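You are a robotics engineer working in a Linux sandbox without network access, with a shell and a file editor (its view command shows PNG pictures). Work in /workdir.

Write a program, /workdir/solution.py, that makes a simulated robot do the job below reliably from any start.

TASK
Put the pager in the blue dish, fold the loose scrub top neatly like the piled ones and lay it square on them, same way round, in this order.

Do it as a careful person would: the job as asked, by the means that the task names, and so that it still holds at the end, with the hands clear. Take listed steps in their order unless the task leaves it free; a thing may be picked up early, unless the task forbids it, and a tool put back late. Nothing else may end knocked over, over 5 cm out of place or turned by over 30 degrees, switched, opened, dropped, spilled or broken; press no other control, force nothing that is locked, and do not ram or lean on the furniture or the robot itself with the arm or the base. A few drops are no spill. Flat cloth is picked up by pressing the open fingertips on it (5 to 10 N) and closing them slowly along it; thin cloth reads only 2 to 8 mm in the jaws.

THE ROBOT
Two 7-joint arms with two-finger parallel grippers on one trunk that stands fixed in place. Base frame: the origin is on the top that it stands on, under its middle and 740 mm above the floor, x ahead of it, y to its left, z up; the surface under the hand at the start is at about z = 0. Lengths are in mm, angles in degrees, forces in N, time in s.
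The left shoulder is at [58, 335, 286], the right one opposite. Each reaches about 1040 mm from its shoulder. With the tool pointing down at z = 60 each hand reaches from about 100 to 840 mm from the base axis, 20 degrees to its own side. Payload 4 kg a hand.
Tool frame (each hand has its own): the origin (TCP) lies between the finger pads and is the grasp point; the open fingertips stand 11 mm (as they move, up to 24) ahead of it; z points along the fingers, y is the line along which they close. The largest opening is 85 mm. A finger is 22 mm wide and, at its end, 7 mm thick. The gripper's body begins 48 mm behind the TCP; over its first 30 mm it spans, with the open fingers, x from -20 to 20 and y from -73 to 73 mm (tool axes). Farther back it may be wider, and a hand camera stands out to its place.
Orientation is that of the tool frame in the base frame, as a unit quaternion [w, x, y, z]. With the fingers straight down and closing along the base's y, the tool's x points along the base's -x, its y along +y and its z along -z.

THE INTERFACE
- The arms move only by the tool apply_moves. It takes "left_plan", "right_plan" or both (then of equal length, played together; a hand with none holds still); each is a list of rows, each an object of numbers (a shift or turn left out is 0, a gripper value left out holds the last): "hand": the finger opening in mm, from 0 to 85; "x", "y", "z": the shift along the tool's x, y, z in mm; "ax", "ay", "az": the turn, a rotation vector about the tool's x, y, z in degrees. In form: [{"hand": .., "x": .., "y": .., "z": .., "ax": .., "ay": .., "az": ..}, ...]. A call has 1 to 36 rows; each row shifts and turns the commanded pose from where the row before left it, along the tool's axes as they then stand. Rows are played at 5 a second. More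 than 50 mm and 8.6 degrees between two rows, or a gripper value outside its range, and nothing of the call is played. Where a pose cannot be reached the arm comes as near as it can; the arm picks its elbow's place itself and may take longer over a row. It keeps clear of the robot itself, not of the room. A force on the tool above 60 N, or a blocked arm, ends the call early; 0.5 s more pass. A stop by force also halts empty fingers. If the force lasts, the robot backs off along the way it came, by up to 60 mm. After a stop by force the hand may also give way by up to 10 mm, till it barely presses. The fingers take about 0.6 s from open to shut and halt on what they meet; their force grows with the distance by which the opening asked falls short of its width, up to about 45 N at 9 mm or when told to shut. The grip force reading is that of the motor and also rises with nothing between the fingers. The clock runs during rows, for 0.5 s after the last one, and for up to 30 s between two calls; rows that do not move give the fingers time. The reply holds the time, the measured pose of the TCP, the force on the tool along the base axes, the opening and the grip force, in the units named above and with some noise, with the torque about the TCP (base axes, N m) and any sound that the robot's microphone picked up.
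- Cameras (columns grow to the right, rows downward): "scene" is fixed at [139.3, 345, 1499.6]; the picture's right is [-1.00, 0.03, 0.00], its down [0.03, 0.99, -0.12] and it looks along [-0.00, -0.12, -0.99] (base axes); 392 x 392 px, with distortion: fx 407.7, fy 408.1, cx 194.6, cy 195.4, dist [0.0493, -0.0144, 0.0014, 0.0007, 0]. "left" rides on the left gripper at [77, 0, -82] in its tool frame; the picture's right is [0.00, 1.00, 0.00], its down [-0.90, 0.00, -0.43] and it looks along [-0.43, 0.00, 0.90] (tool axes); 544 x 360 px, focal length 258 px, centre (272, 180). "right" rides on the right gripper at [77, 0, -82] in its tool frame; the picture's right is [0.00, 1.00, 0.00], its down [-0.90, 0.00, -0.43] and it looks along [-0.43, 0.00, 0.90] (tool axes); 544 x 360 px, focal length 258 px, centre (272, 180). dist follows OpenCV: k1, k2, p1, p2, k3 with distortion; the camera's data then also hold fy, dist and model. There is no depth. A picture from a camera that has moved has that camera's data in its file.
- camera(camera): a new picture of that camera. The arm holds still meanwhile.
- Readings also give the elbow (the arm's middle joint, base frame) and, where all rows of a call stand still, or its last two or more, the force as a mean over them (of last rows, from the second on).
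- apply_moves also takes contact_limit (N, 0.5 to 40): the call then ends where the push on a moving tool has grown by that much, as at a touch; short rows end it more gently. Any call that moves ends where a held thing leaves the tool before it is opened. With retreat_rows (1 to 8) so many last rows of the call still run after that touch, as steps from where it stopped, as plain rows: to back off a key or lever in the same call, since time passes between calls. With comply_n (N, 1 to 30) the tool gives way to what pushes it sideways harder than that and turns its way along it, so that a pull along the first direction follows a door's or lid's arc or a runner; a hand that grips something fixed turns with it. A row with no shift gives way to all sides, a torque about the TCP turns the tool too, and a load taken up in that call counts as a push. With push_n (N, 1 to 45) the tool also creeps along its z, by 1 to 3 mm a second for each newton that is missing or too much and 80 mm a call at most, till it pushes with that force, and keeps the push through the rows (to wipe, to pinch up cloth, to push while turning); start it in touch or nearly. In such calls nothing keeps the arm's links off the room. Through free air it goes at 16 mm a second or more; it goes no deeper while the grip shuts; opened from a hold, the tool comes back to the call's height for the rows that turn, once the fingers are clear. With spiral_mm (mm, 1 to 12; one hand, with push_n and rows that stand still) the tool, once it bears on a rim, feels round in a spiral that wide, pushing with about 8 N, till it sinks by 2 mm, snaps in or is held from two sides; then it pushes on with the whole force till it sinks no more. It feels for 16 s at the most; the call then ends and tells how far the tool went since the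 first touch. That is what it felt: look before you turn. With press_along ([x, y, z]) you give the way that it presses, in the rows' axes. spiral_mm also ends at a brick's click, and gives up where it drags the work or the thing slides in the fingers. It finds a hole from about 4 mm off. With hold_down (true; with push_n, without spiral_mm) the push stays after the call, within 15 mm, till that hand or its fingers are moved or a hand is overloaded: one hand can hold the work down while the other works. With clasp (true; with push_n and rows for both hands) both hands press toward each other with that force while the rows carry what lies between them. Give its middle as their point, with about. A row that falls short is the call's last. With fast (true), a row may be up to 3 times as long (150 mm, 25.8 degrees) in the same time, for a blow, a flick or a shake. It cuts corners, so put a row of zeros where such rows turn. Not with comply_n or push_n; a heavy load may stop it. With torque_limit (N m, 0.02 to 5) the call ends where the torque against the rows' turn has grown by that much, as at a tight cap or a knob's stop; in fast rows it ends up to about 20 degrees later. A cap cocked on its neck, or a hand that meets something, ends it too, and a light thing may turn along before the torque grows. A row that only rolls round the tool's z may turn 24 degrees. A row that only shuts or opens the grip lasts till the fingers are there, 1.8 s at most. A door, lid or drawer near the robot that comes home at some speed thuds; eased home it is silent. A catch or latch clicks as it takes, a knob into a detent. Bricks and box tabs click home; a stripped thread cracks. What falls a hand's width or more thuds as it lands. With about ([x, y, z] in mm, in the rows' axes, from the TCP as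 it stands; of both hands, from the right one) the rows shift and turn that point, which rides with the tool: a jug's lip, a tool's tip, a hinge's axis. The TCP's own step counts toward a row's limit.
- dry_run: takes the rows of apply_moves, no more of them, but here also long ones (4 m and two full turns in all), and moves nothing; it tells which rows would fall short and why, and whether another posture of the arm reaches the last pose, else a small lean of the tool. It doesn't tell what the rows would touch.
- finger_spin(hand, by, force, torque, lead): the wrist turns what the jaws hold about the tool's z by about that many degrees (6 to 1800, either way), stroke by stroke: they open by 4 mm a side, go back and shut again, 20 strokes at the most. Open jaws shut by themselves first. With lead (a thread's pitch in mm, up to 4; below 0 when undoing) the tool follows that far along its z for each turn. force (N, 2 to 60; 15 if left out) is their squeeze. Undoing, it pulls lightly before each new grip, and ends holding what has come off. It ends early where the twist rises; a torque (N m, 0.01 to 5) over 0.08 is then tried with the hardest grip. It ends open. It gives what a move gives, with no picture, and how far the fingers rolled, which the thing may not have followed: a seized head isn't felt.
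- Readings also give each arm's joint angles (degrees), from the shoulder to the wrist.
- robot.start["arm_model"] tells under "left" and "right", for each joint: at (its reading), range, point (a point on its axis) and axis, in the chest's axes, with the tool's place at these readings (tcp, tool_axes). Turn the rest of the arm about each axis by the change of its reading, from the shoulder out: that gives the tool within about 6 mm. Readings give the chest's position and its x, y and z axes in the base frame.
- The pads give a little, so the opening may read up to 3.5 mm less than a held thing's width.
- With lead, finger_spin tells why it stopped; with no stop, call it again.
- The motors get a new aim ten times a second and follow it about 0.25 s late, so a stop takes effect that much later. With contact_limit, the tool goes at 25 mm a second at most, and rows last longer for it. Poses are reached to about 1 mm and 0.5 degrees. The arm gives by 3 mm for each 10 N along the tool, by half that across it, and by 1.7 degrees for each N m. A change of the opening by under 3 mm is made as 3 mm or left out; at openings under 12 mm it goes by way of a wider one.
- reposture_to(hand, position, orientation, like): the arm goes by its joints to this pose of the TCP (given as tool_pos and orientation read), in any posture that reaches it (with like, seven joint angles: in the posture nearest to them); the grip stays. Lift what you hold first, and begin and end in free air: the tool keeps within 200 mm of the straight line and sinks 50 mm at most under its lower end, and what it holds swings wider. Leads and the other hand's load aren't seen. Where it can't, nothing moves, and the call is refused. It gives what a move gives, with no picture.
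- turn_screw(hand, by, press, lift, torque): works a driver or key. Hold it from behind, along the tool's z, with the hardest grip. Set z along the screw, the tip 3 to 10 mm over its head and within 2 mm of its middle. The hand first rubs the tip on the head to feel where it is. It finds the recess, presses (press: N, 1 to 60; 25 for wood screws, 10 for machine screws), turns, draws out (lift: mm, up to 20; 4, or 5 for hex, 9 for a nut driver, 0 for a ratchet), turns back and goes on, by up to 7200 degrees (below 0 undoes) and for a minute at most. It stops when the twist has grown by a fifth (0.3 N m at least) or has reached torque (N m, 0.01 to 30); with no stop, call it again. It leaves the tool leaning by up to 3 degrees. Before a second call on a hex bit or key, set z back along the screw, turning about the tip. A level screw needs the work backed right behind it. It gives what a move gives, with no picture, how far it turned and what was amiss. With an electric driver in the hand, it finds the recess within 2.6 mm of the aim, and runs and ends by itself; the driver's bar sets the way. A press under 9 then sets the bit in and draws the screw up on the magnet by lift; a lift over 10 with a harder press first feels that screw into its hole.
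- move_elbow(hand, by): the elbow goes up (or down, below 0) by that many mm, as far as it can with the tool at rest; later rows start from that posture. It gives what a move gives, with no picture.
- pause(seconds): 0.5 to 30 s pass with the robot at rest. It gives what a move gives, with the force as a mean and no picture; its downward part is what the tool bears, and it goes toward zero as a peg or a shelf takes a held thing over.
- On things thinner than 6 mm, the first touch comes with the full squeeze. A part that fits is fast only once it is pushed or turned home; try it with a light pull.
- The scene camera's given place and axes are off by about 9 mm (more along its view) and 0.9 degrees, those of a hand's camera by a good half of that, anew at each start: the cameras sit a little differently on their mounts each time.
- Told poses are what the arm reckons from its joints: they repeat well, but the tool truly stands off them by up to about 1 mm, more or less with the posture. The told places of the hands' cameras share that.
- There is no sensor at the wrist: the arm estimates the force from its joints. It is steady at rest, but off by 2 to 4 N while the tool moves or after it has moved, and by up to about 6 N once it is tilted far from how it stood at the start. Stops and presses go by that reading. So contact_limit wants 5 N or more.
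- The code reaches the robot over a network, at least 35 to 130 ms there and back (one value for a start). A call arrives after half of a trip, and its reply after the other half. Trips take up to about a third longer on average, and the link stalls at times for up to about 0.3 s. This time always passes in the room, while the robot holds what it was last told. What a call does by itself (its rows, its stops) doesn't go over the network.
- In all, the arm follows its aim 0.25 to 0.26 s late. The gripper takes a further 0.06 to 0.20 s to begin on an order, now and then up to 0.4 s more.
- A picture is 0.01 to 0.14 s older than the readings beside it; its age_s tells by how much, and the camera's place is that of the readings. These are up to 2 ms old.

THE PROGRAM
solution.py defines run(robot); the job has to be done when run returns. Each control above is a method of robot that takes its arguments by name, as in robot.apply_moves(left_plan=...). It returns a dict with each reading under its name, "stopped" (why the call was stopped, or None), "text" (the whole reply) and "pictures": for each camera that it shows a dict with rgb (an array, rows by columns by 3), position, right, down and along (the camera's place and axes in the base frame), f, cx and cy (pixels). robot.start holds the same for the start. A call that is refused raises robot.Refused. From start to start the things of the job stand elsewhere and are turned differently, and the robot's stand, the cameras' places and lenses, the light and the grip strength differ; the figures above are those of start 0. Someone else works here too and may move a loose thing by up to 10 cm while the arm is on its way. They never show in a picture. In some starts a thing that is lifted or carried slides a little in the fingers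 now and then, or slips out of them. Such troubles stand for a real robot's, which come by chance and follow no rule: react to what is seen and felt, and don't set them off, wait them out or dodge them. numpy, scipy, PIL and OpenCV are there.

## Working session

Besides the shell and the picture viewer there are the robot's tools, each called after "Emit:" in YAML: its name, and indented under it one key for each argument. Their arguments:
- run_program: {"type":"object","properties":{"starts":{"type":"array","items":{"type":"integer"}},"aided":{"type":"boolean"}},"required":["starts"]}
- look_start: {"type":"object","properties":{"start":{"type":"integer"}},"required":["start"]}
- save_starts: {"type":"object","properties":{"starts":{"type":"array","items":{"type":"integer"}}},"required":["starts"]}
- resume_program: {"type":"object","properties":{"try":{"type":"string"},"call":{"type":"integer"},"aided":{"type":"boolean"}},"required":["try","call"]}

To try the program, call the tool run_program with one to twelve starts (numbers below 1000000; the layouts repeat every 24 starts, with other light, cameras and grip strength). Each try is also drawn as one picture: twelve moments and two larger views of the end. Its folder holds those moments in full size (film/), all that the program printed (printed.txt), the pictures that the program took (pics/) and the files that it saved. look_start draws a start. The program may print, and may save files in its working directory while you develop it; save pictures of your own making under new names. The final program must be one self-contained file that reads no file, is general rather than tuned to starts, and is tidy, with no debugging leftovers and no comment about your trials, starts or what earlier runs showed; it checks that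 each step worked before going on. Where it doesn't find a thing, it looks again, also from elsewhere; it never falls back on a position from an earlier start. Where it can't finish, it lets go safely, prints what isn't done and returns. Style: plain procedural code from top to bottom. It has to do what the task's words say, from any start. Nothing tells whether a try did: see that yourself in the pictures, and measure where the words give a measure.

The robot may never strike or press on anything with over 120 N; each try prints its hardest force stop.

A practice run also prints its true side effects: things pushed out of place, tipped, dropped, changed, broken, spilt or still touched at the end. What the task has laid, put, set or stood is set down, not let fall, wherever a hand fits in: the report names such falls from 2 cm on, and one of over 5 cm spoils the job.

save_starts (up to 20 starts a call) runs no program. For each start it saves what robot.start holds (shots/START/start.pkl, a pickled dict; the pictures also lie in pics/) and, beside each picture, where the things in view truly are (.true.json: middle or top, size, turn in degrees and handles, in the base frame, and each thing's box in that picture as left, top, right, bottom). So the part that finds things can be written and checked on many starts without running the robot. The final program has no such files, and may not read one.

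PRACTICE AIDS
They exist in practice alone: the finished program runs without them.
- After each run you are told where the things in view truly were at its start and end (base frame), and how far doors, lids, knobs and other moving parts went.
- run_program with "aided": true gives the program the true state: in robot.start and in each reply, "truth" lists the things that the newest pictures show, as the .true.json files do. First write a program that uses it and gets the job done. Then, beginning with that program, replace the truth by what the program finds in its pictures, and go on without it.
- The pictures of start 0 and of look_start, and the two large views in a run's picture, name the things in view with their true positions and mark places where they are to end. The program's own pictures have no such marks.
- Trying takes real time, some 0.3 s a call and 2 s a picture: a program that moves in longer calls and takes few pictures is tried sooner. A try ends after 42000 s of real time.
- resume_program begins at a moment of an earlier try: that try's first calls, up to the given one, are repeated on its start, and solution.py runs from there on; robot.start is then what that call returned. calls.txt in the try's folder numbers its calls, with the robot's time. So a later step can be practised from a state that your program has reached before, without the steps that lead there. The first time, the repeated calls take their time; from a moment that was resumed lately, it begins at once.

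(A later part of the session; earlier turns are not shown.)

View /workdir/dev/t.png

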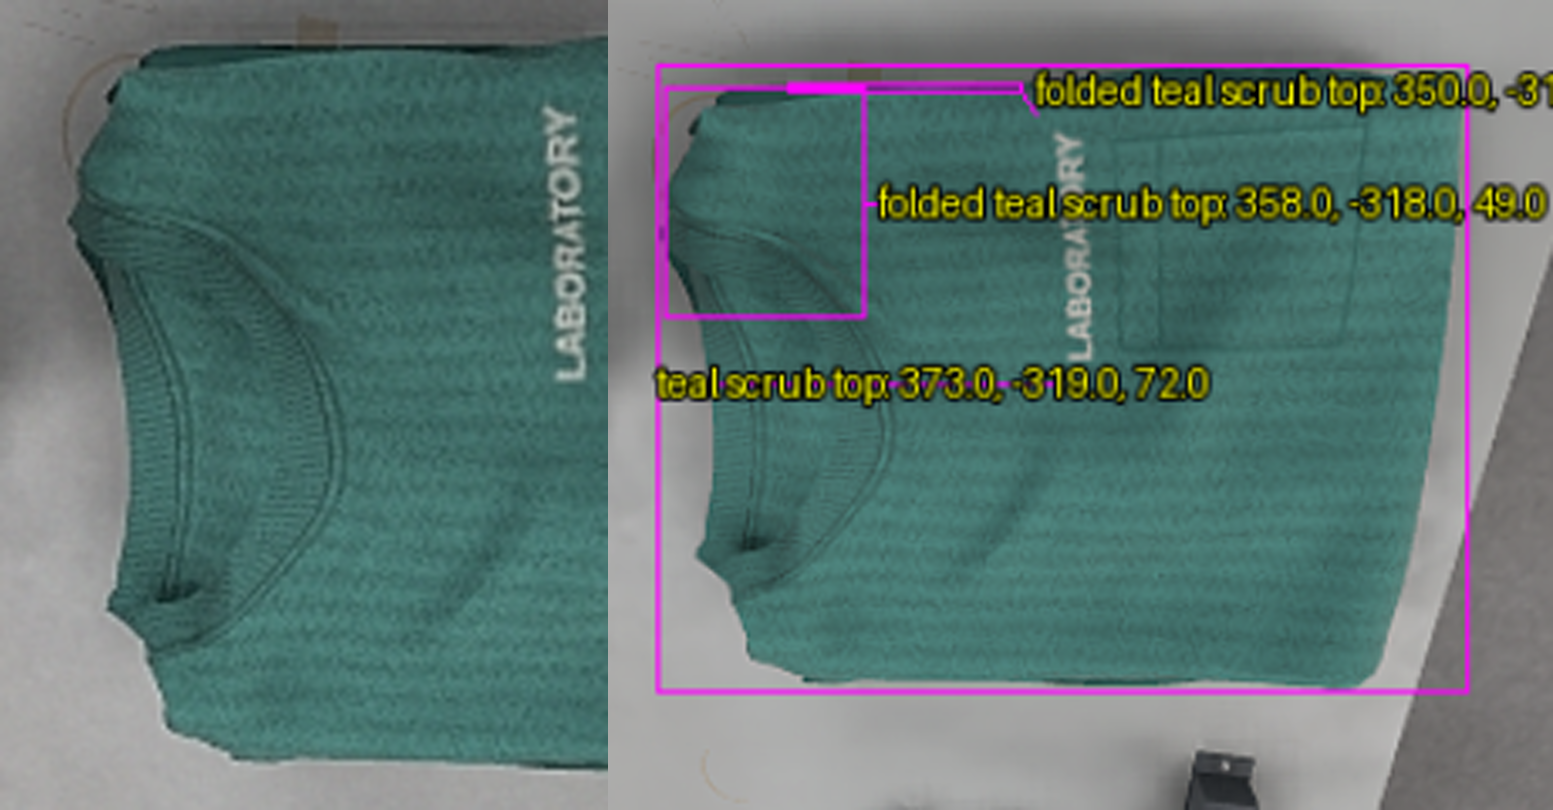

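```bash
cd /workdir; cat src/a_head.py src/b_motion.py
```

```text
"""Put the pager in the blue dish, then fold the loose scrub top and lay it on the pile.

The top is spread face up, turned over with one side folded, folded on the other side and
across, and laid on the pile face up. Every step starts from a new picture.
Lengths are in mm, angles in degrees. A frame is (origin xy, azimuth of its x axis).
"""
import cv2
import numpy as np
from scipy.spatial.transform import Rotation

HANDS = ("left", "right")
SHOULDER = {"left": np.array([58.0, 335.0, 286.0]), "right": np.array([58.0, -335.0, 286.0])}
UPPER_ARM, FOREARM, HAND = 420.0, 314.0, 309.0

PAGER_SIZE, PAGER_HEIGHT = (72.0, 46.0), 20.0
DISH_SIZE, DISH_HEIGHT = (150.0, 110.0), 25.0
PILE_SIZE = (368.0, 282.0)
PILE_OUTLINE = [(-181, -140), (148, -140), (157, -90), (176, -76), (162, -35), (162, 35),
                (176, 76), (157, 90), (148, 140), (-181, 140), (-181, -140)]

# The top's cut: x runs from the middle of the neck away from the hem, y to the left of that.
NECKLINE = [(0, 0), (3, 35), (10, 60), (20, 76), (2, 91), (-41, 208), (-126, 364)]
COLLAR_TIP, HEM = 20.0, -660.0
LETTERING = (-172.0, -75.0)

# Places in the room's frame: x = 0 is the table's far edge, y = 0 the side of the pile.
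NEAR_FOLD_X = -438.0
HEM_CLEARANCE = (38.0, 50.0)
SHOULDER_WIDTH, HEM_WIDTH = 280.0, 277.0

state = {}


class Trouble(Exception):
    """A step did not work out."""


# ---------------------------------------------------------------- geometry

def unit(angle):
    return np.array([np.cos(np.radians(angle)), np.sin(np.radians(angle))])


def azimuth(vector):
    return float(np.degrees(np.arctan2(vector[1], vector[0])))


def wrap(angle, period=360.0):
    return (angle + period / 2) % period - period / 2


def norm(vector):
    return float(np.linalg.norm(vector))


def xyz(xy, z):
    return np.array([xy[0], xy[1], z], float)


def axes_of(frame):
    return np.array([unit(frame[1]), unit(frame[1] + 90)])


def to_base(frame, points):
    return frame[0] + np.asarray(points, float) @ axes_of(frame)


def to_local(frame, points):
    return (np.asarray(points, float) - frame[0]) @ axes_of(frame).T


def rectangle(size):
    x, y = size[0] / 2, size[1] / 2
    return [(x, -y), (x, y), (-x, y), (-x, -y), (x, -y)]


def shoulder_x(y):
    """Where the top's upper edge is, at y from its middle."""
    return float(np.interp(abs(y), [p[1] for p in NECKLINE], [p[0] for p in NECKLINE]))


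def neck_outline(right, left):
    """The top's upper edge from y = right to y = left."""
    ys = sorted({right, left} | {s * y for _, y in NECKLINE for s in (-1, 1) if right < s * y < left})
    return [(shoulder_x(y), y) for y in ys]



# ---------------------------------------------------------------- arms
# An aim is (x, y, z, heading, lean x, lean y): the fingers point down with the camera on the
# side of the heading, and are then leaned by so many degrees toward x and y.

def reading(hand, name):
    return state["reply"][f"{hand}_{name}"]


def pose_of(hand):
    w, x, y, z = reading(hand, "orientation")
    return np.array(reading(hand, "tool_pos"), float), Rotation.from_quat([x, y, z, w]).as_matrix()


def orientation(heading, lean):
    c, s = unit(heading)
    down = np.array([[c, s, 0], [s, -c, 0], [0, 0, -1]])
    return Rotation.from_rotvec([lean[1], -lean[0], 0], degrees=True).as_matrix() @ down


def outward(hand, position):
    return azimuth(position[:2] - SHOULDER[hand][:2])


def aim_now(hand):
    """The hand's present aim, its heading counted the way the wrist is wound."""
    position, axes = pose_of(hand)
    lean = np.degrees(np.arccos(np.clip(-axes[2, 2], -1, 1))) * unit(azimuth(axes[:, 2]))
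    heading = -azimuth(orientation(0, lean).T @ axes[:, 0])
    wound = outward(hand, position) + reading(hand, "joint angles")[6] * (-1 if hand == "left" else 1)
    return np.array([*position, wound + wrap(heading - wound), *lean])


def strain(hand, position, leans):
    """For each lean, how far the arm is outside its easy range at this place."""
    tilt = np.radians(np.linalg.norm(leans, axis=1))
    fingers = np.column_stack([np.radians(leans) * np.sinc(tilt / np.pi)[:, None], -np.cos(tilt)])
    wrist = position - HAND * fingers - SHOULDER[hand]
    span, radius = np.linalg.norm(wrist, axis=1), np.linalg.norm(wrist[:, :2], axis=1)
    bend = np.arccos(np.clip((FOREARM ** 2 + span ** 2 - UPPER_ARM ** 2) / (2 * FOREARM * span), -1, 1))
    slope = np.arctan2(wrist[:, 2], radius) - bend
    forearm = np.column_stack([np.cos(slope)[:, None] * wrist[:, :2] / radius[:, None], np.sin(slope)])
    kink = np.degrees(np.arccos(np.clip((forearm * fingers).sum(1), -1, 1)))
    excess = [3 * (span - 705), 3 * (275 - span), 10 * (kink - 106), 150 - radius]
    return (np.maximum(excess, 0) ** 2).sum(0)


def aim(hand, xy, z, heading, lean=(0, 0), level=False):
    """An aim with the asked lean, or the nearest one in easy reach; level keeps the fingertips level."""
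    span = np.arange(-70, 71, 2.0)
    changes = span[:, None] * unit(heading) if level else np.stack(np.meshgrid(span, span), -1).reshape(-1, 2)
    position = xyz(xy, z)
    lean = lean + changes[np.argmin(strain(hand, position, lean + changes) + (changes ** 2).sum(1))]
    out = outward(hand, position)
    return np.array([*position, out + wrap(heading - out), *lean])


def shifted(start, xy=(0, 0), z=0):
    return start + [xy[0], xy[1], z, 0, 0, 0]


def play(paths, openings=(), **options):
    """Plays one row for each aim of each hand's path; the first rows set these openings."""
    for first in range(0, max(map(len, paths.values())), 36):
        plans = {}
        for hand, path in paths.items():
            position, axes = pose_of(hand)
            rows = plans[f"{hand}_plan"] = []
            for k, target in enumerate(path[first:first + 36], first):
                shift = axes.T @ (target[:3] - position)
                turn = Rotation.from_matrix(axes.T @ orientation(target[3], target[4:])).as_rotvec(degrees=True)
                shift, turn = shift * 49.5 / max(49.5, norm(shift)), turn * 8.5 / max(8.5, norm(turn))
                position, axes = position + axes @ shift, axes @ Rotation.from_rotvec(turn, degrees=True).as_matrix()
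                rows.append(dict(zip(("x", "y", "z", "ax", "ay", "az"), np.round([*shift, *turn], 3).tolist())))
                if k < len(openings):
                    rows[-1]["hand"] = float(openings[k])
        state["reply"] = state["robot"].apply_moves(**plans, **options)
        dbg_call(paths, first, options) #DBG
        if state["reply"]["stopped"]:
            if "contact_limit" not in options:
                raise Trouble(state["reply"]["stopped"])
            return


def move(ways, step=45, opening=None, **options):
    """Moves the hands together through their lists of aims, by at most step mm a row."""
    paths = {hand: [aim_now(hand)] for hand in ways}
    for targets in zip(*ways.values()):
        changes = [target - paths[hand][-1] for hand, target in zip(ways, targets)]
        count = int(np.ceil(max(max(norm(change[:3]) / step, norm(change[3:]) / 7.5, 1) for change in changes)))
        for hand, change in zip(ways, changes):
            start = paths[hand][-1]
            paths[hand] += [start + change * k / count for k in range(1, count + 1)]
    play({hand: path[1:] for hand, path in paths.items()}, [] if opening is None else [opening], **options)


def set_opening(hands, opening):
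    play({hand: [aim_now(hand)] for hand in hands}, [opening])


def rise(hands, by=80):
    move({hand: [shifted(aim_now(hand), z=by)] for hand in hands})


def tip_height(target, opening=0):
    """How high the TCP is when the fingertips touch the table."""
    axes = orientation(target[3], target[4:])
    return -axes[2, 2] * np.interp(opening, [0, 40, 60, 85], [23, 22, 19, 11]) + 11 * abs(axes[2, 0])


def holds(hand):
    return reading(hand, "width") > 1.0


def pinch(spots, opening=36, height=1.5, inward=None, tilt=0, creep=0):
    """Pinches up cloth at {hand: (xy, heading)}.

    At an edge, inward points onto the cloth: tilt lowers the outer finger, and the hand
    creeps inward as it shuts.
    """
    way = np.zeros(2) if inward is None else unit(inward)
    todo = list(spots)
    for attempt in range(3):
        downs = {}
        for hand in todo:
            target = aim(hand, spots[hand][0], 22, spots[hand][1], tilt * way, level=True)
            back = -20 * orientation(target[3], target[4:])[:2, 2]
            downs[hand] = shifted(target, back, height + tip_height(target) - 22)
        move({hand: [shifted(down, z=z) for z in (70, 40, 10, 4, 0)] for hand, down in downs.items()}, opening=opening)
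        shares = np.array([0, *np.linspace(0, 1, max(7, round(opening / 7))), 1])
        play({hand: [shifted(aim_now(hand), share * creep * way) for share in shares] for hand in todo},
             opening * (1 - shares), push_n=7.5 + attempt)
        dbg_status('pinch') #DBG
        todo = [hand for hand in todo if not holds(hand)]
        if not todo:
            return
        rise(todo, 40)
        opening = min(85, opening + 8)
    raise Trouble("the fingers could not pinch up the cloth")


def carry(ways, step=35):
    """Carries pinched cloth through {hand: [(xy, z, heading), ...]}."""
    move({hand: [aim(hand, *point) for point in way] for hand, way in ways.items()}, step)
    dbg_status('carried') #DBG
    if any(reading(hand, "width") < 0.3 for hand in ways):
        raise Trouble("the cloth slipped out of the fingers")


def release(direction, combs, opening=36, sinks=(0, 0)):
    """Opens {hand: distance} and strokes the cloth's end flat along a direction, then rises."""
    set_opening(combs, opening)
    ways = {}
    for hand, distance in combs.items():
        now = aim_now(hand)
        ways[hand] = [aim(hand, now[:2] + d * unit(direction), now[2] + z, now[3], now[4:])
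                      for d, z in ((0, -sinks[0]), (distance, -sinks[1]), (distance + 2, 15))]
    move(ways, 15)
    rise(combs, 70)
```

```bash
cd /workdir; cat src/c_vision.py
```

```text
# ---------------------------------------------------------------- pictures

def project(picture, points):
    """Pixels of base points; those behind the camera fall outside the picture."""
    ray = points - picture["position"]
    depth = np.maximum(ray @ picture["along"], 1e-3)
    return np.stack([picture["cx"] + picture["f"] * (ray @ picture["right"]) / depth,
                     picture["cy"] + picture["f"] * (ray @ picture["down"]) / depth], -1)


def sample(pictures, name, xy, z):
    """The named map's values at places on the plane at height z; nan where no picture shows them."""
    points, values = np.concatenate([xy, np.full(xy.shape[:-1] + (1,), float(z))], -1), []
    for picture in pictures:
        pixels = np.clip(project(picture, points), -10, 5000).astype(np.float32)
        values.append(cv2.remap(picture[name], pixels[..., 0], pixels[..., 1], cv2.INTER_LINEAR, borderValue=np.nan))
    return np.fmax.reduce(values)


def finger_edges(side, opening):
    """Points on four edges of an open fingertip, in the tool frame, clockwise for the right one."""
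    inner, outer, tip = side * opening / 2, side * (opening / 2 + 7.3), 11.0
    edges = [((11, outer, tip - 11), (11, outer, tip - 2)),
             ((11, outer - side, tip), (11, inner + 1.5 * side, tip)),
             ((9, inner, tip), (-8, inner, tip)),
             ((-10.5, inner, tip - 3), (-10.5, inner, tip - 22))]
    return np.array([np.linspace(a, b, 8) for a, b in edges])


def corrected(picture, error):
    """The picture with its camera shifted along its own axes and rolled."""
    right, down, along = picture["right"], picture["down"], picture["along"]
    return dict(picture, position=picture["position"] + error[0] * right + error[1] * down + error[2] * along,
                right=right + error[3] * down, down=down - error[3] * right)


def mount_error(picture, pose, opening):
    """The correction that puts the open fingertips where the picture has them; None if unclear."""
    light = np.log(cv2.GaussianBlur(picture["rgb"].astype(np.float32).mean(2), (0, 0), 0.8) + 10)
    error = np.zeros(4)
    for search in (np.arange(-36, 36.1, 1.0), np.arange(-4, 4.1, 0.2)):
        shifts = np.stack(np.meshgrid(search, search), -1).reshape(-1, 2)
        camera, rows, found = corrected(picture, error), [], []
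        for side in (-1, 1):
            points = pose[0] + finger_edges(side, opening) @ pose[1].T
            pixels = project(camera, points)
            along = pixels[:, -1:] - pixels[:, :1]
            across = 1.5 * side * along[..., ::-1] * [-1, 1] / np.linalg.norm(along, axis=2, keepdims=True)
            contrast = 0
            for sign in (1, -1):
                at = ((pixels + sign * across).reshape(-1, 2) + shifts[:, None]).astype(np.float32)
                contrast = contrast + sign * cv2.remap(light, at[..., 0], at[..., 1], cv2.INTER_LINEAR)
            score = np.sqrt(np.maximum(contrast.reshape(-1, 4, 8).mean(2), 0)).mean(1)
            if score.max() < 0.45:
                return None
            u, v = (pixels[2, 0] - [picture["cx"], picture["cy"]]) / picture["f"]
            depth = (points[2, 0] - camera["position"]) @ camera["along"]
            rows += [[-1 / depth, 0, u / depth, v], [0, -1 / depth, v / depth, -u]]
            found += list(shifts[score.argmax()] / picture["f"])
        error = error + np.linalg.solve(rows, found)
    return error


def prepare(picture, pose, opening, error):
    """The picture with its camera corrected, and maps of what it shows (nan where the fingers are)."""
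    picture = corrected(picture, error)
    rgb = cv2.GaussianBlur(picture["rgb"].astype(np.float32), (0, 0), 0.7) + 2
    plain = rgb[rgb.max(2) < 1.3 * rgb.min(2)]
    if len(plain) > 2000:
        light = plain.mean(1)
        white = np.median(plain[light >= np.percentile(light, 70)], 0)
    else:
        white = np.full(3, 2 * np.median(rgb))
    rgb = rgb / white
    red, green, blue = rgb[..., 0], rgb[..., 1], rgb[..., 2]
    cloth = np.minimum(((green - red) / (green + red) - 0.12) * 8, (1.17 - blue / green) * 5)
    cloth = np.where(rgb.max(2) < 0.09, -1, cloth)
    dish = np.minimum(blue / red - 1.9, (blue / green - 1.45) * 2)
    lime = np.where(green > red, np.clip((green - blue) / (green + blue) * 10 - 0.3, 0, 1), 0) * (cloth < 0)
    tips = project(picture, pose[0] + np.array([[13, -opening / 2, 26 - opening / 6],
                                                [-11, -opening / 2, 26 - opening / 6],
                                                [-11, opening / 2, 26 - opening / 6]]) @ pose[1].T)
    rows, columns = np.mgrid[:rgb.shape[0], :rgb.shape[1]]
    aside = abs(columns - tips[1:, 0].mean()) - (tips[2, 0] - tips[1, 0]) / 2
    below = rows - tips[0, 1] + 1
    hidden = (below > 0) & (aside > -6) & ((aside < 38 + 1.3 * below) | (below > 80)) | (below > 115)
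    maps = {"cloth": np.clip(cloth, -1, 1), "dish": np.clip(dish, -1, 1), "light": rgb.mean(2), "lime": lime}
    for name, image in maps.items():
        picture[name] = np.where(hidden, np.nan, image).astype(np.float32)
    return picture


def plan_view(pictures, name, middle, reach, z, step):
    """A map of the named kind on the plane at height z, and the place of each of its cells."""
    span = np.arange(-reach, reach, step)
    cells = np.asarray(middle) + np.stack(np.meshgrid(span, span, indexing="ij"), -1)
    return sample(pictures, name, cells, z), cells


def patches(pictures, name, middle, reach, z, step=2.0, close=6.0):
    """Connected patches of the named kind, holes filled, largest first."""
    values, cells = plan_view(pictures, name, middle, reach, z, step)
    kernel = np.ones((2 * round(close / step / 2) + 1,) * 2, np.uint8)
    mask = cv2.morphologyEx((values > 0).astype(np.uint8), cv2.MORPH_CLOSE, kernel)
    unseen, found = cv2.dilate(np.isnan(values).astype(np.uint8), np.ones((5, 5), np.uint8)), []
    for contour in cv2.findContours(mask, cv2.RETR_EXTERNAL, cv2.CHAIN_APPROX_NONE)[0]:
        area = cv2.contourArea(contour) * step ** 2
        if area > 500:
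            border = cells[contour[:, 0, 1], contour[:, 0, 0]]
            centre, size, angle = cv2.minAreaRect(border.astype(np.float32))
            found.append({"frame": (np.array(centre), angle if size[0] > size[1] else angle + 90),
                          "size": np.array([max(size), min(size)]) + step, "area": area, "border": border,
                          "whole": unseen[contour[:, 0, 1], contour[:, 0, 0]].mean() < 0.12})
    return sorted(found, key=lambda patch: -patch["area"])


def stations(lines, spacing=6.0):
    """Points along counter-clockwise outlines, with their outward normals."""
    points, normals = [], []
    for line in lines:
        for a, b in zip(np.array(line[:-1], float), np.array(line[1:], float)):
            count = max(1, round(norm(b - a) / spacing))
            points += [a + (b - a) * (k + 0.5) / count for k in range(count)]
            normals += [unit(azimuth(b - a) - 90)] * count
    return np.array(points), np.array(normals)


def edge_gaps(pictures, name, points, normals, z, reach):
    """How far along each normal the nearest outer edge lies, and which points are in view."""
    steps = np.arange(-reach - 4, reach + 4.1, 1.0)
    values = sample(pictures, name, points[:, None] + steps[:, None] * normals[:, None], z)
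    leaves = (values[:, :-7] > 0) & (values[:, 3:-4] > 0) & (values[:, 4:-3] <= 0) & (values[:, 7:] <= 0)
    at = steps[3:-4] + 0.5
    nearest = np.where(leaves, abs(at), np.inf).argmin(1)
    return np.where(leaves.any(1), at[nearest], np.nan), np.isfinite(values[:, len(steps) // 2])


def align(pictures, name, lines, frame, z, reach=40, slack=4.0):
    """Moves a frame till its outlines lie on the picture's edges. Also gives the share that does."""
    local, local_normals = stations(lines)
    for scale in np.geomspace(reach, slack, 8):
        points, normals = to_base(frame, local), local_normals @ axes_of(frame)
        gaps, _ = edge_gaps(pictures, name, points, normals, z, min(reach, round(2 * scale)))
        pivot, seen = points.mean(0), np.isfinite(gaps)
        arms = points - pivot
        rows = np.column_stack([normals, (arms[:, 0] * normals[:, 1] - arms[:, 1] * normals[:, 0]) / 100])[seen]
        weighted = rows / (1 + (gaps[seen, None] / scale * 2) ** 2)
        move = np.linalg.solve(weighted.T @ rows + 0.3 * np.eye(3), weighted.T @ gaps[seen])
        turn = np.degrees(move[2] / 100)
        frame = (to_base((pivot + move[:2], turn), frame[0] - pivot), frame[1] + turn)
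    gaps, in_view = edge_gaps(pictures, name, to_base(frame, local), local_normals @ axes_of(frame), z, reach)
    return frame, (abs(gaps) < slack).sum() / max(in_view.sum(), 0.4 * len(local))


def edge_point(pictures, frame, point, facing, length=50, z=8, reach=45):
    """The cloth's edge near a point of a frame, facing that way, in the frame; None if unseen."""
    points = point + np.arange(-length / 2, length / 2 + 1, 4.0)[:, None] * unit(facing + 90)
    normals = np.tile(unit(facing + frame[1]), (len(points), 1))
    gaps, _ = edge_gaps(pictures, "cloth", to_base(frame, points), normals, z, reach)
    return point + np.nanmedian(gaps) * unit(facing) if np.isfinite(gaps).mean() > 0.4 else None


def lettering(pictures, middle, reach, z):
    """Middle and direction of the white lettering on the cloth, or None."""
    values, cells = plan_view(pictures, "cloth", middle, reach, z, 1.5)
    light, _ = plan_view(pictures, "light", middle, reach, z, 1.5)
    cloth = (values > 0).astype(np.uint8)
    if not cloth.any():
        return None
    inside = cv2.erode(cv2.morphologyEx(cloth, cv2.MORPH_CLOSE, np.ones((21, 21), np.uint8)), np.ones((7, 7), np.uint8))
    letters = ((inside > 0) & (values < 0.6) & (light > 1.22 * np.median(light[cloth > 0]))).astype(np.uint8)
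    count, labels = cv2.connectedComponents(cv2.dilate(letters, np.ones((7, 7), np.uint8)))
    best = None
    for label in range(1, count):
        points = cells[(labels == label) & (letters > 0)]
        if len(points) > 60:
            spread, directions = np.linalg.eigh(np.cov(points.T))
            if 18 < np.sqrt(spread[1]) < 40 and np.sqrt(spread[0]) < 9 and (best is None or len(points) > best[0]):
                best = len(points), points.mean(0), azimuth(directions[:, 1])
    return best and best[1:]




# ---------------------------------------------------------------- finding the things

def find_table_edge(pictures):
    """The table's far edge as a frame whose x points off the table, or None."""
    points, slopes = [], []
    for picture in pictures:
        light, cells = plan_view([picture], "light", (450, 0), 800, 0, 4.0)
        things = np.fmax(*[sample([picture], name, cells, 0) for name in ("cloth", "dish")]) > 0
        slope = np.stack(np.gradient(np.log(light + 0.1)), -1)
        keep = (np.linalg.norm(slope, axis=2) > 0.02) & (cv2.dilate(things.astype(np.uint8), np.ones((9, 9))) == 0)
        points.append(cells[keep])
        slopes.append(np.clip(slope[keep], -0.2, 0.2))
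    points, slopes = np.concatenate(points), np.concatenate(slopes)
    best, bell = (0, 0, 0), np.exp(-(np.arange(-6, 7) / 3) ** 2)
    for angles in (np.arange(-80, 80.1, 1.0), np.arange(-1, 1.01, 0.2)):
        for angle in best[1] + angles:
            drops = np.histogram(points @ unit(angle), np.arange(199, 1000, 2), weights=-slopes @ unit(angle))[0]
            drops = np.convolve(drops, bell, "same")
            best = max(best, (drops.max(), angle, 200 + 2 * drops.argmax()))
    return (best[2] * unit(best[1]), best[1]) if best[0] > 12 else None


def find_pager(pictures, middle, reach, z=PAGER_HEIGHT):
    """The pager's frame, by matching a drawing of its face, or None."""
    best, angles = (0, np.asarray(middle), 0), np.arange(0, 360, 15.0)
    for step in (2.0, 1.0):
        span = np.arange(-46, 46.1, step)
        grid = np.stack(np.meshgrid(span, span, indexing="ij"), -1)
        light, cells = plan_view(pictures, "light", best[1], reach + 46, z, step)
        lime = np.nan_to_num(sample(pictures, "lime", cells, z))
        coloured = np.fmax(*[sample(pictures, name, cells, z) for name in ("cloth", "dish")]) > 0
        light = np.where(coloured | np.isnan(light), 0.7, np.minimum(light, 0.9)).astype(np.float32)
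        half, best = len(span) // 2, (0, *best[1:])
        for angle in best[2] + angles:
            x, y = np.moveaxis(to_local((0, angle), grid), -1, 0)
            display = (abs(x) < 30) & (abs(y - 7) < 10)
            keys = (abs(x) < 26) & (abs(wrap(x, 19)) < 6) & (abs(y + 13) < 4)
            body = (abs(x) < PAGER_SIZE[0] / 2) & (abs(y) < PAGER_SIZE[1] / 2) & ~display & ~keys
            score = 0
            for seen, drawn in ((light, ~body), (lime, display)):
                drawn = cv2.GaussianBlur(drawn.astype(np.float32), (0, 0), 2 / step)
                spread = np.sqrt(abs(cv2.blur(seen ** 2, x.shape) - cv2.blur(seen, x.shape) ** 2)) + 0.02
                match = cv2.filter2D(seen, -1, (drawn - drawn.mean()) / drawn.std() / drawn.size) / spread
                score = score + match[half:-half, half:-half] / 2
            row, column = np.unravel_index(score.argmax(), score.shape)
            if score[row, column] > best[0]:
                best = score[row, column], cells[row + half, column + half], angle
        reach, angles = 8, np.arange(-12, 12.1, 1.5)
    state['score']=best[0] #DBG
    return best[1:] if best[0] > 0.48 else None


def find_dish(pictures, middle, reach):
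    """The blue dish's frame, or None."""
    for picture in pictures:
        for patch in patches([picture], "dish", middle, reach, DISH_HEIGHT / 2):
            if patch["whole"] and np.all(abs(patch["size"] - 8 - DISH_SIZE) < 22):
                return patch["frame"]
    return None


def find_pile(pictures, middle, reach, z):
    """The frame of the pile's top piece, x toward its collar, or None."""
    for picture in pictures:
        for patch in patches([picture], "cloth", middle, reach, z, 4.0):
            if patch["whole"] and np.all(abs(patch["size"] - PILE_SIZE) < 50):
                centre, angle = patch["frame"]
                fits = [align([picture], "cloth", [PILE_OUTLINE], (centre, angle + turn), z, 24) for turn in (0, 180)]
                frame, share = max(fits, key=lambda fit: fit[1])
                if share > 0.45:
                    return frame
    return None


def find_outline(pictures, name, outline, guess, z, reach=40):
    """The frame near a guessed one in which an outline lies on the picture's edges, or None."""
    frame, share = align(pictures, name, [outline], guess, z, reach)
    dbg('  outline', name, 'moved', to_local(guess, frame[0]), round(frame[1] - guess[1], 1), 'share', round(share, 2)) #DBG
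    return frame if share > 0.55 else None


def find_loose_top(pictures, middle, reach):
    """The loose top's frame, from its lettering and the shoulder on that side, or None."""
    for picture in pictures:
        for patch in patches([picture], "cloth", middle, reach, 6, 4.0):
            found = patch["size"][0] > 450 and lettering([picture], patch["frame"][0], 220, 8)
            for turn in (-90, 90) if found else ():
                guess = (to_base((found[0], found[1] + turn), np.negative(LETTERING)), found[1] + turn)
                frame, share = align([picture], "cloth", [neck_outline(-340, -60)], guess, 4, 30)
                if share > 0.7:
                    return frame
    return None


def find_hem_corner(pictures, top):
    """The hem's corner that lay under the flat sleeve, as a frame with the cloth between its axes."""
    near = to_base(top, (-145, -375))
    borders = [patch["border"] for patch in patches(pictures, "cloth", near, 160, 2) if patch["area"] > 3000]
    borders = [border for border in borders if np.median(to_local(state["room"], border)[:, 1]) > 0]
    if not borders:
        return None
    tip = borders[0][np.argmax(borders[0] @ unit(top[1] - 70))]
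    return find_outline(pictures, "cloth", [(0, 90), (0, 0), (90, 0)], (tip, top[1] + 65), 2, 25)


def find_strip_end(pictures, body, half_widths):
    """The hem's two corners, near the robot and far from it, in the body's frame; None if unseen."""
    corners = []
    for side, half in zip((1, -1), half_widths):
        edge = edge_point(pictures, body, (HEM + 60, side * half), side * 90)
        if edge is None:
            return None
        hem = edge_point(pictures, body, (HEM, edge[1] - side * 25), 180, 30)
        corners.append(np.array([HEM if hem is None else hem[0], edge[1]]))
    return corners


def find_shoulders(pictures, packet):
    """The folded top's shoulder edges and its sides beside them, left and right; None if unseen."""
    sides = [edge_point(pictures, packet, (-35, side * SHOULDER_WIDTH / 2), side * 90, 24, 10, 35) for side in (1, -1)]
    ends = [edge_point(pictures, packet, (0, side * 108), 0, 16, 3, 30) for side in (1, -1)]
    if any(edge is None for edge in sides + ends):
        return None
    return np.array([[end[0], side[1]] for end, side in zip(ends, sides)])


def find_packet(pictures, guess):
    """The folded top's frame (origin between its shoulders) and its length from there; None if unseen."""
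    for patch in patches(pictures, "cloth", guess[0], 300, 12, 1.5):
        if patch["whole"] and np.all(abs(patch["size"] - PILE_SIZE) < 70):
            frame = (patch["frame"][0], guess[1] + wrap(patch["frame"][1] - guess[1], 180))
            edges = [edge_point(pictures, frame, (x, side * patch["size"][1] / 2), side * 90, 60, 12)
                     for x in (-120, 90) for side in (1, -1)]
            if all(edge is not None for edge in edges):
                back, front = to_base(frame, (edges[0] + edges[1]) / 2), to_base(frame, (edges[2] + edges[3]) / 2)
                frame = (front, azimuth(front - back))
                outline = to_local(frame, patch["border"])[:, 0]
                shoulders = find_shoulders(pictures, (to_base(frame, (outline.max() - 22, 0)), frame[1]))
                dbg('  packet L', round(outline.max() - np.percentile(outline, 8)), 'W', round(edges[0][1] - edges[1][1]), round(edges[2][1] - edges[3][1]), shoulders) #DBG
                if shoulders is not None:
                    front = outline.max() - 22 + shoulders[:, 0].mean()
                    return (to_base(frame, (front, 0)), frame[1]), front - np.percentile(outline, 8)
    return None
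```

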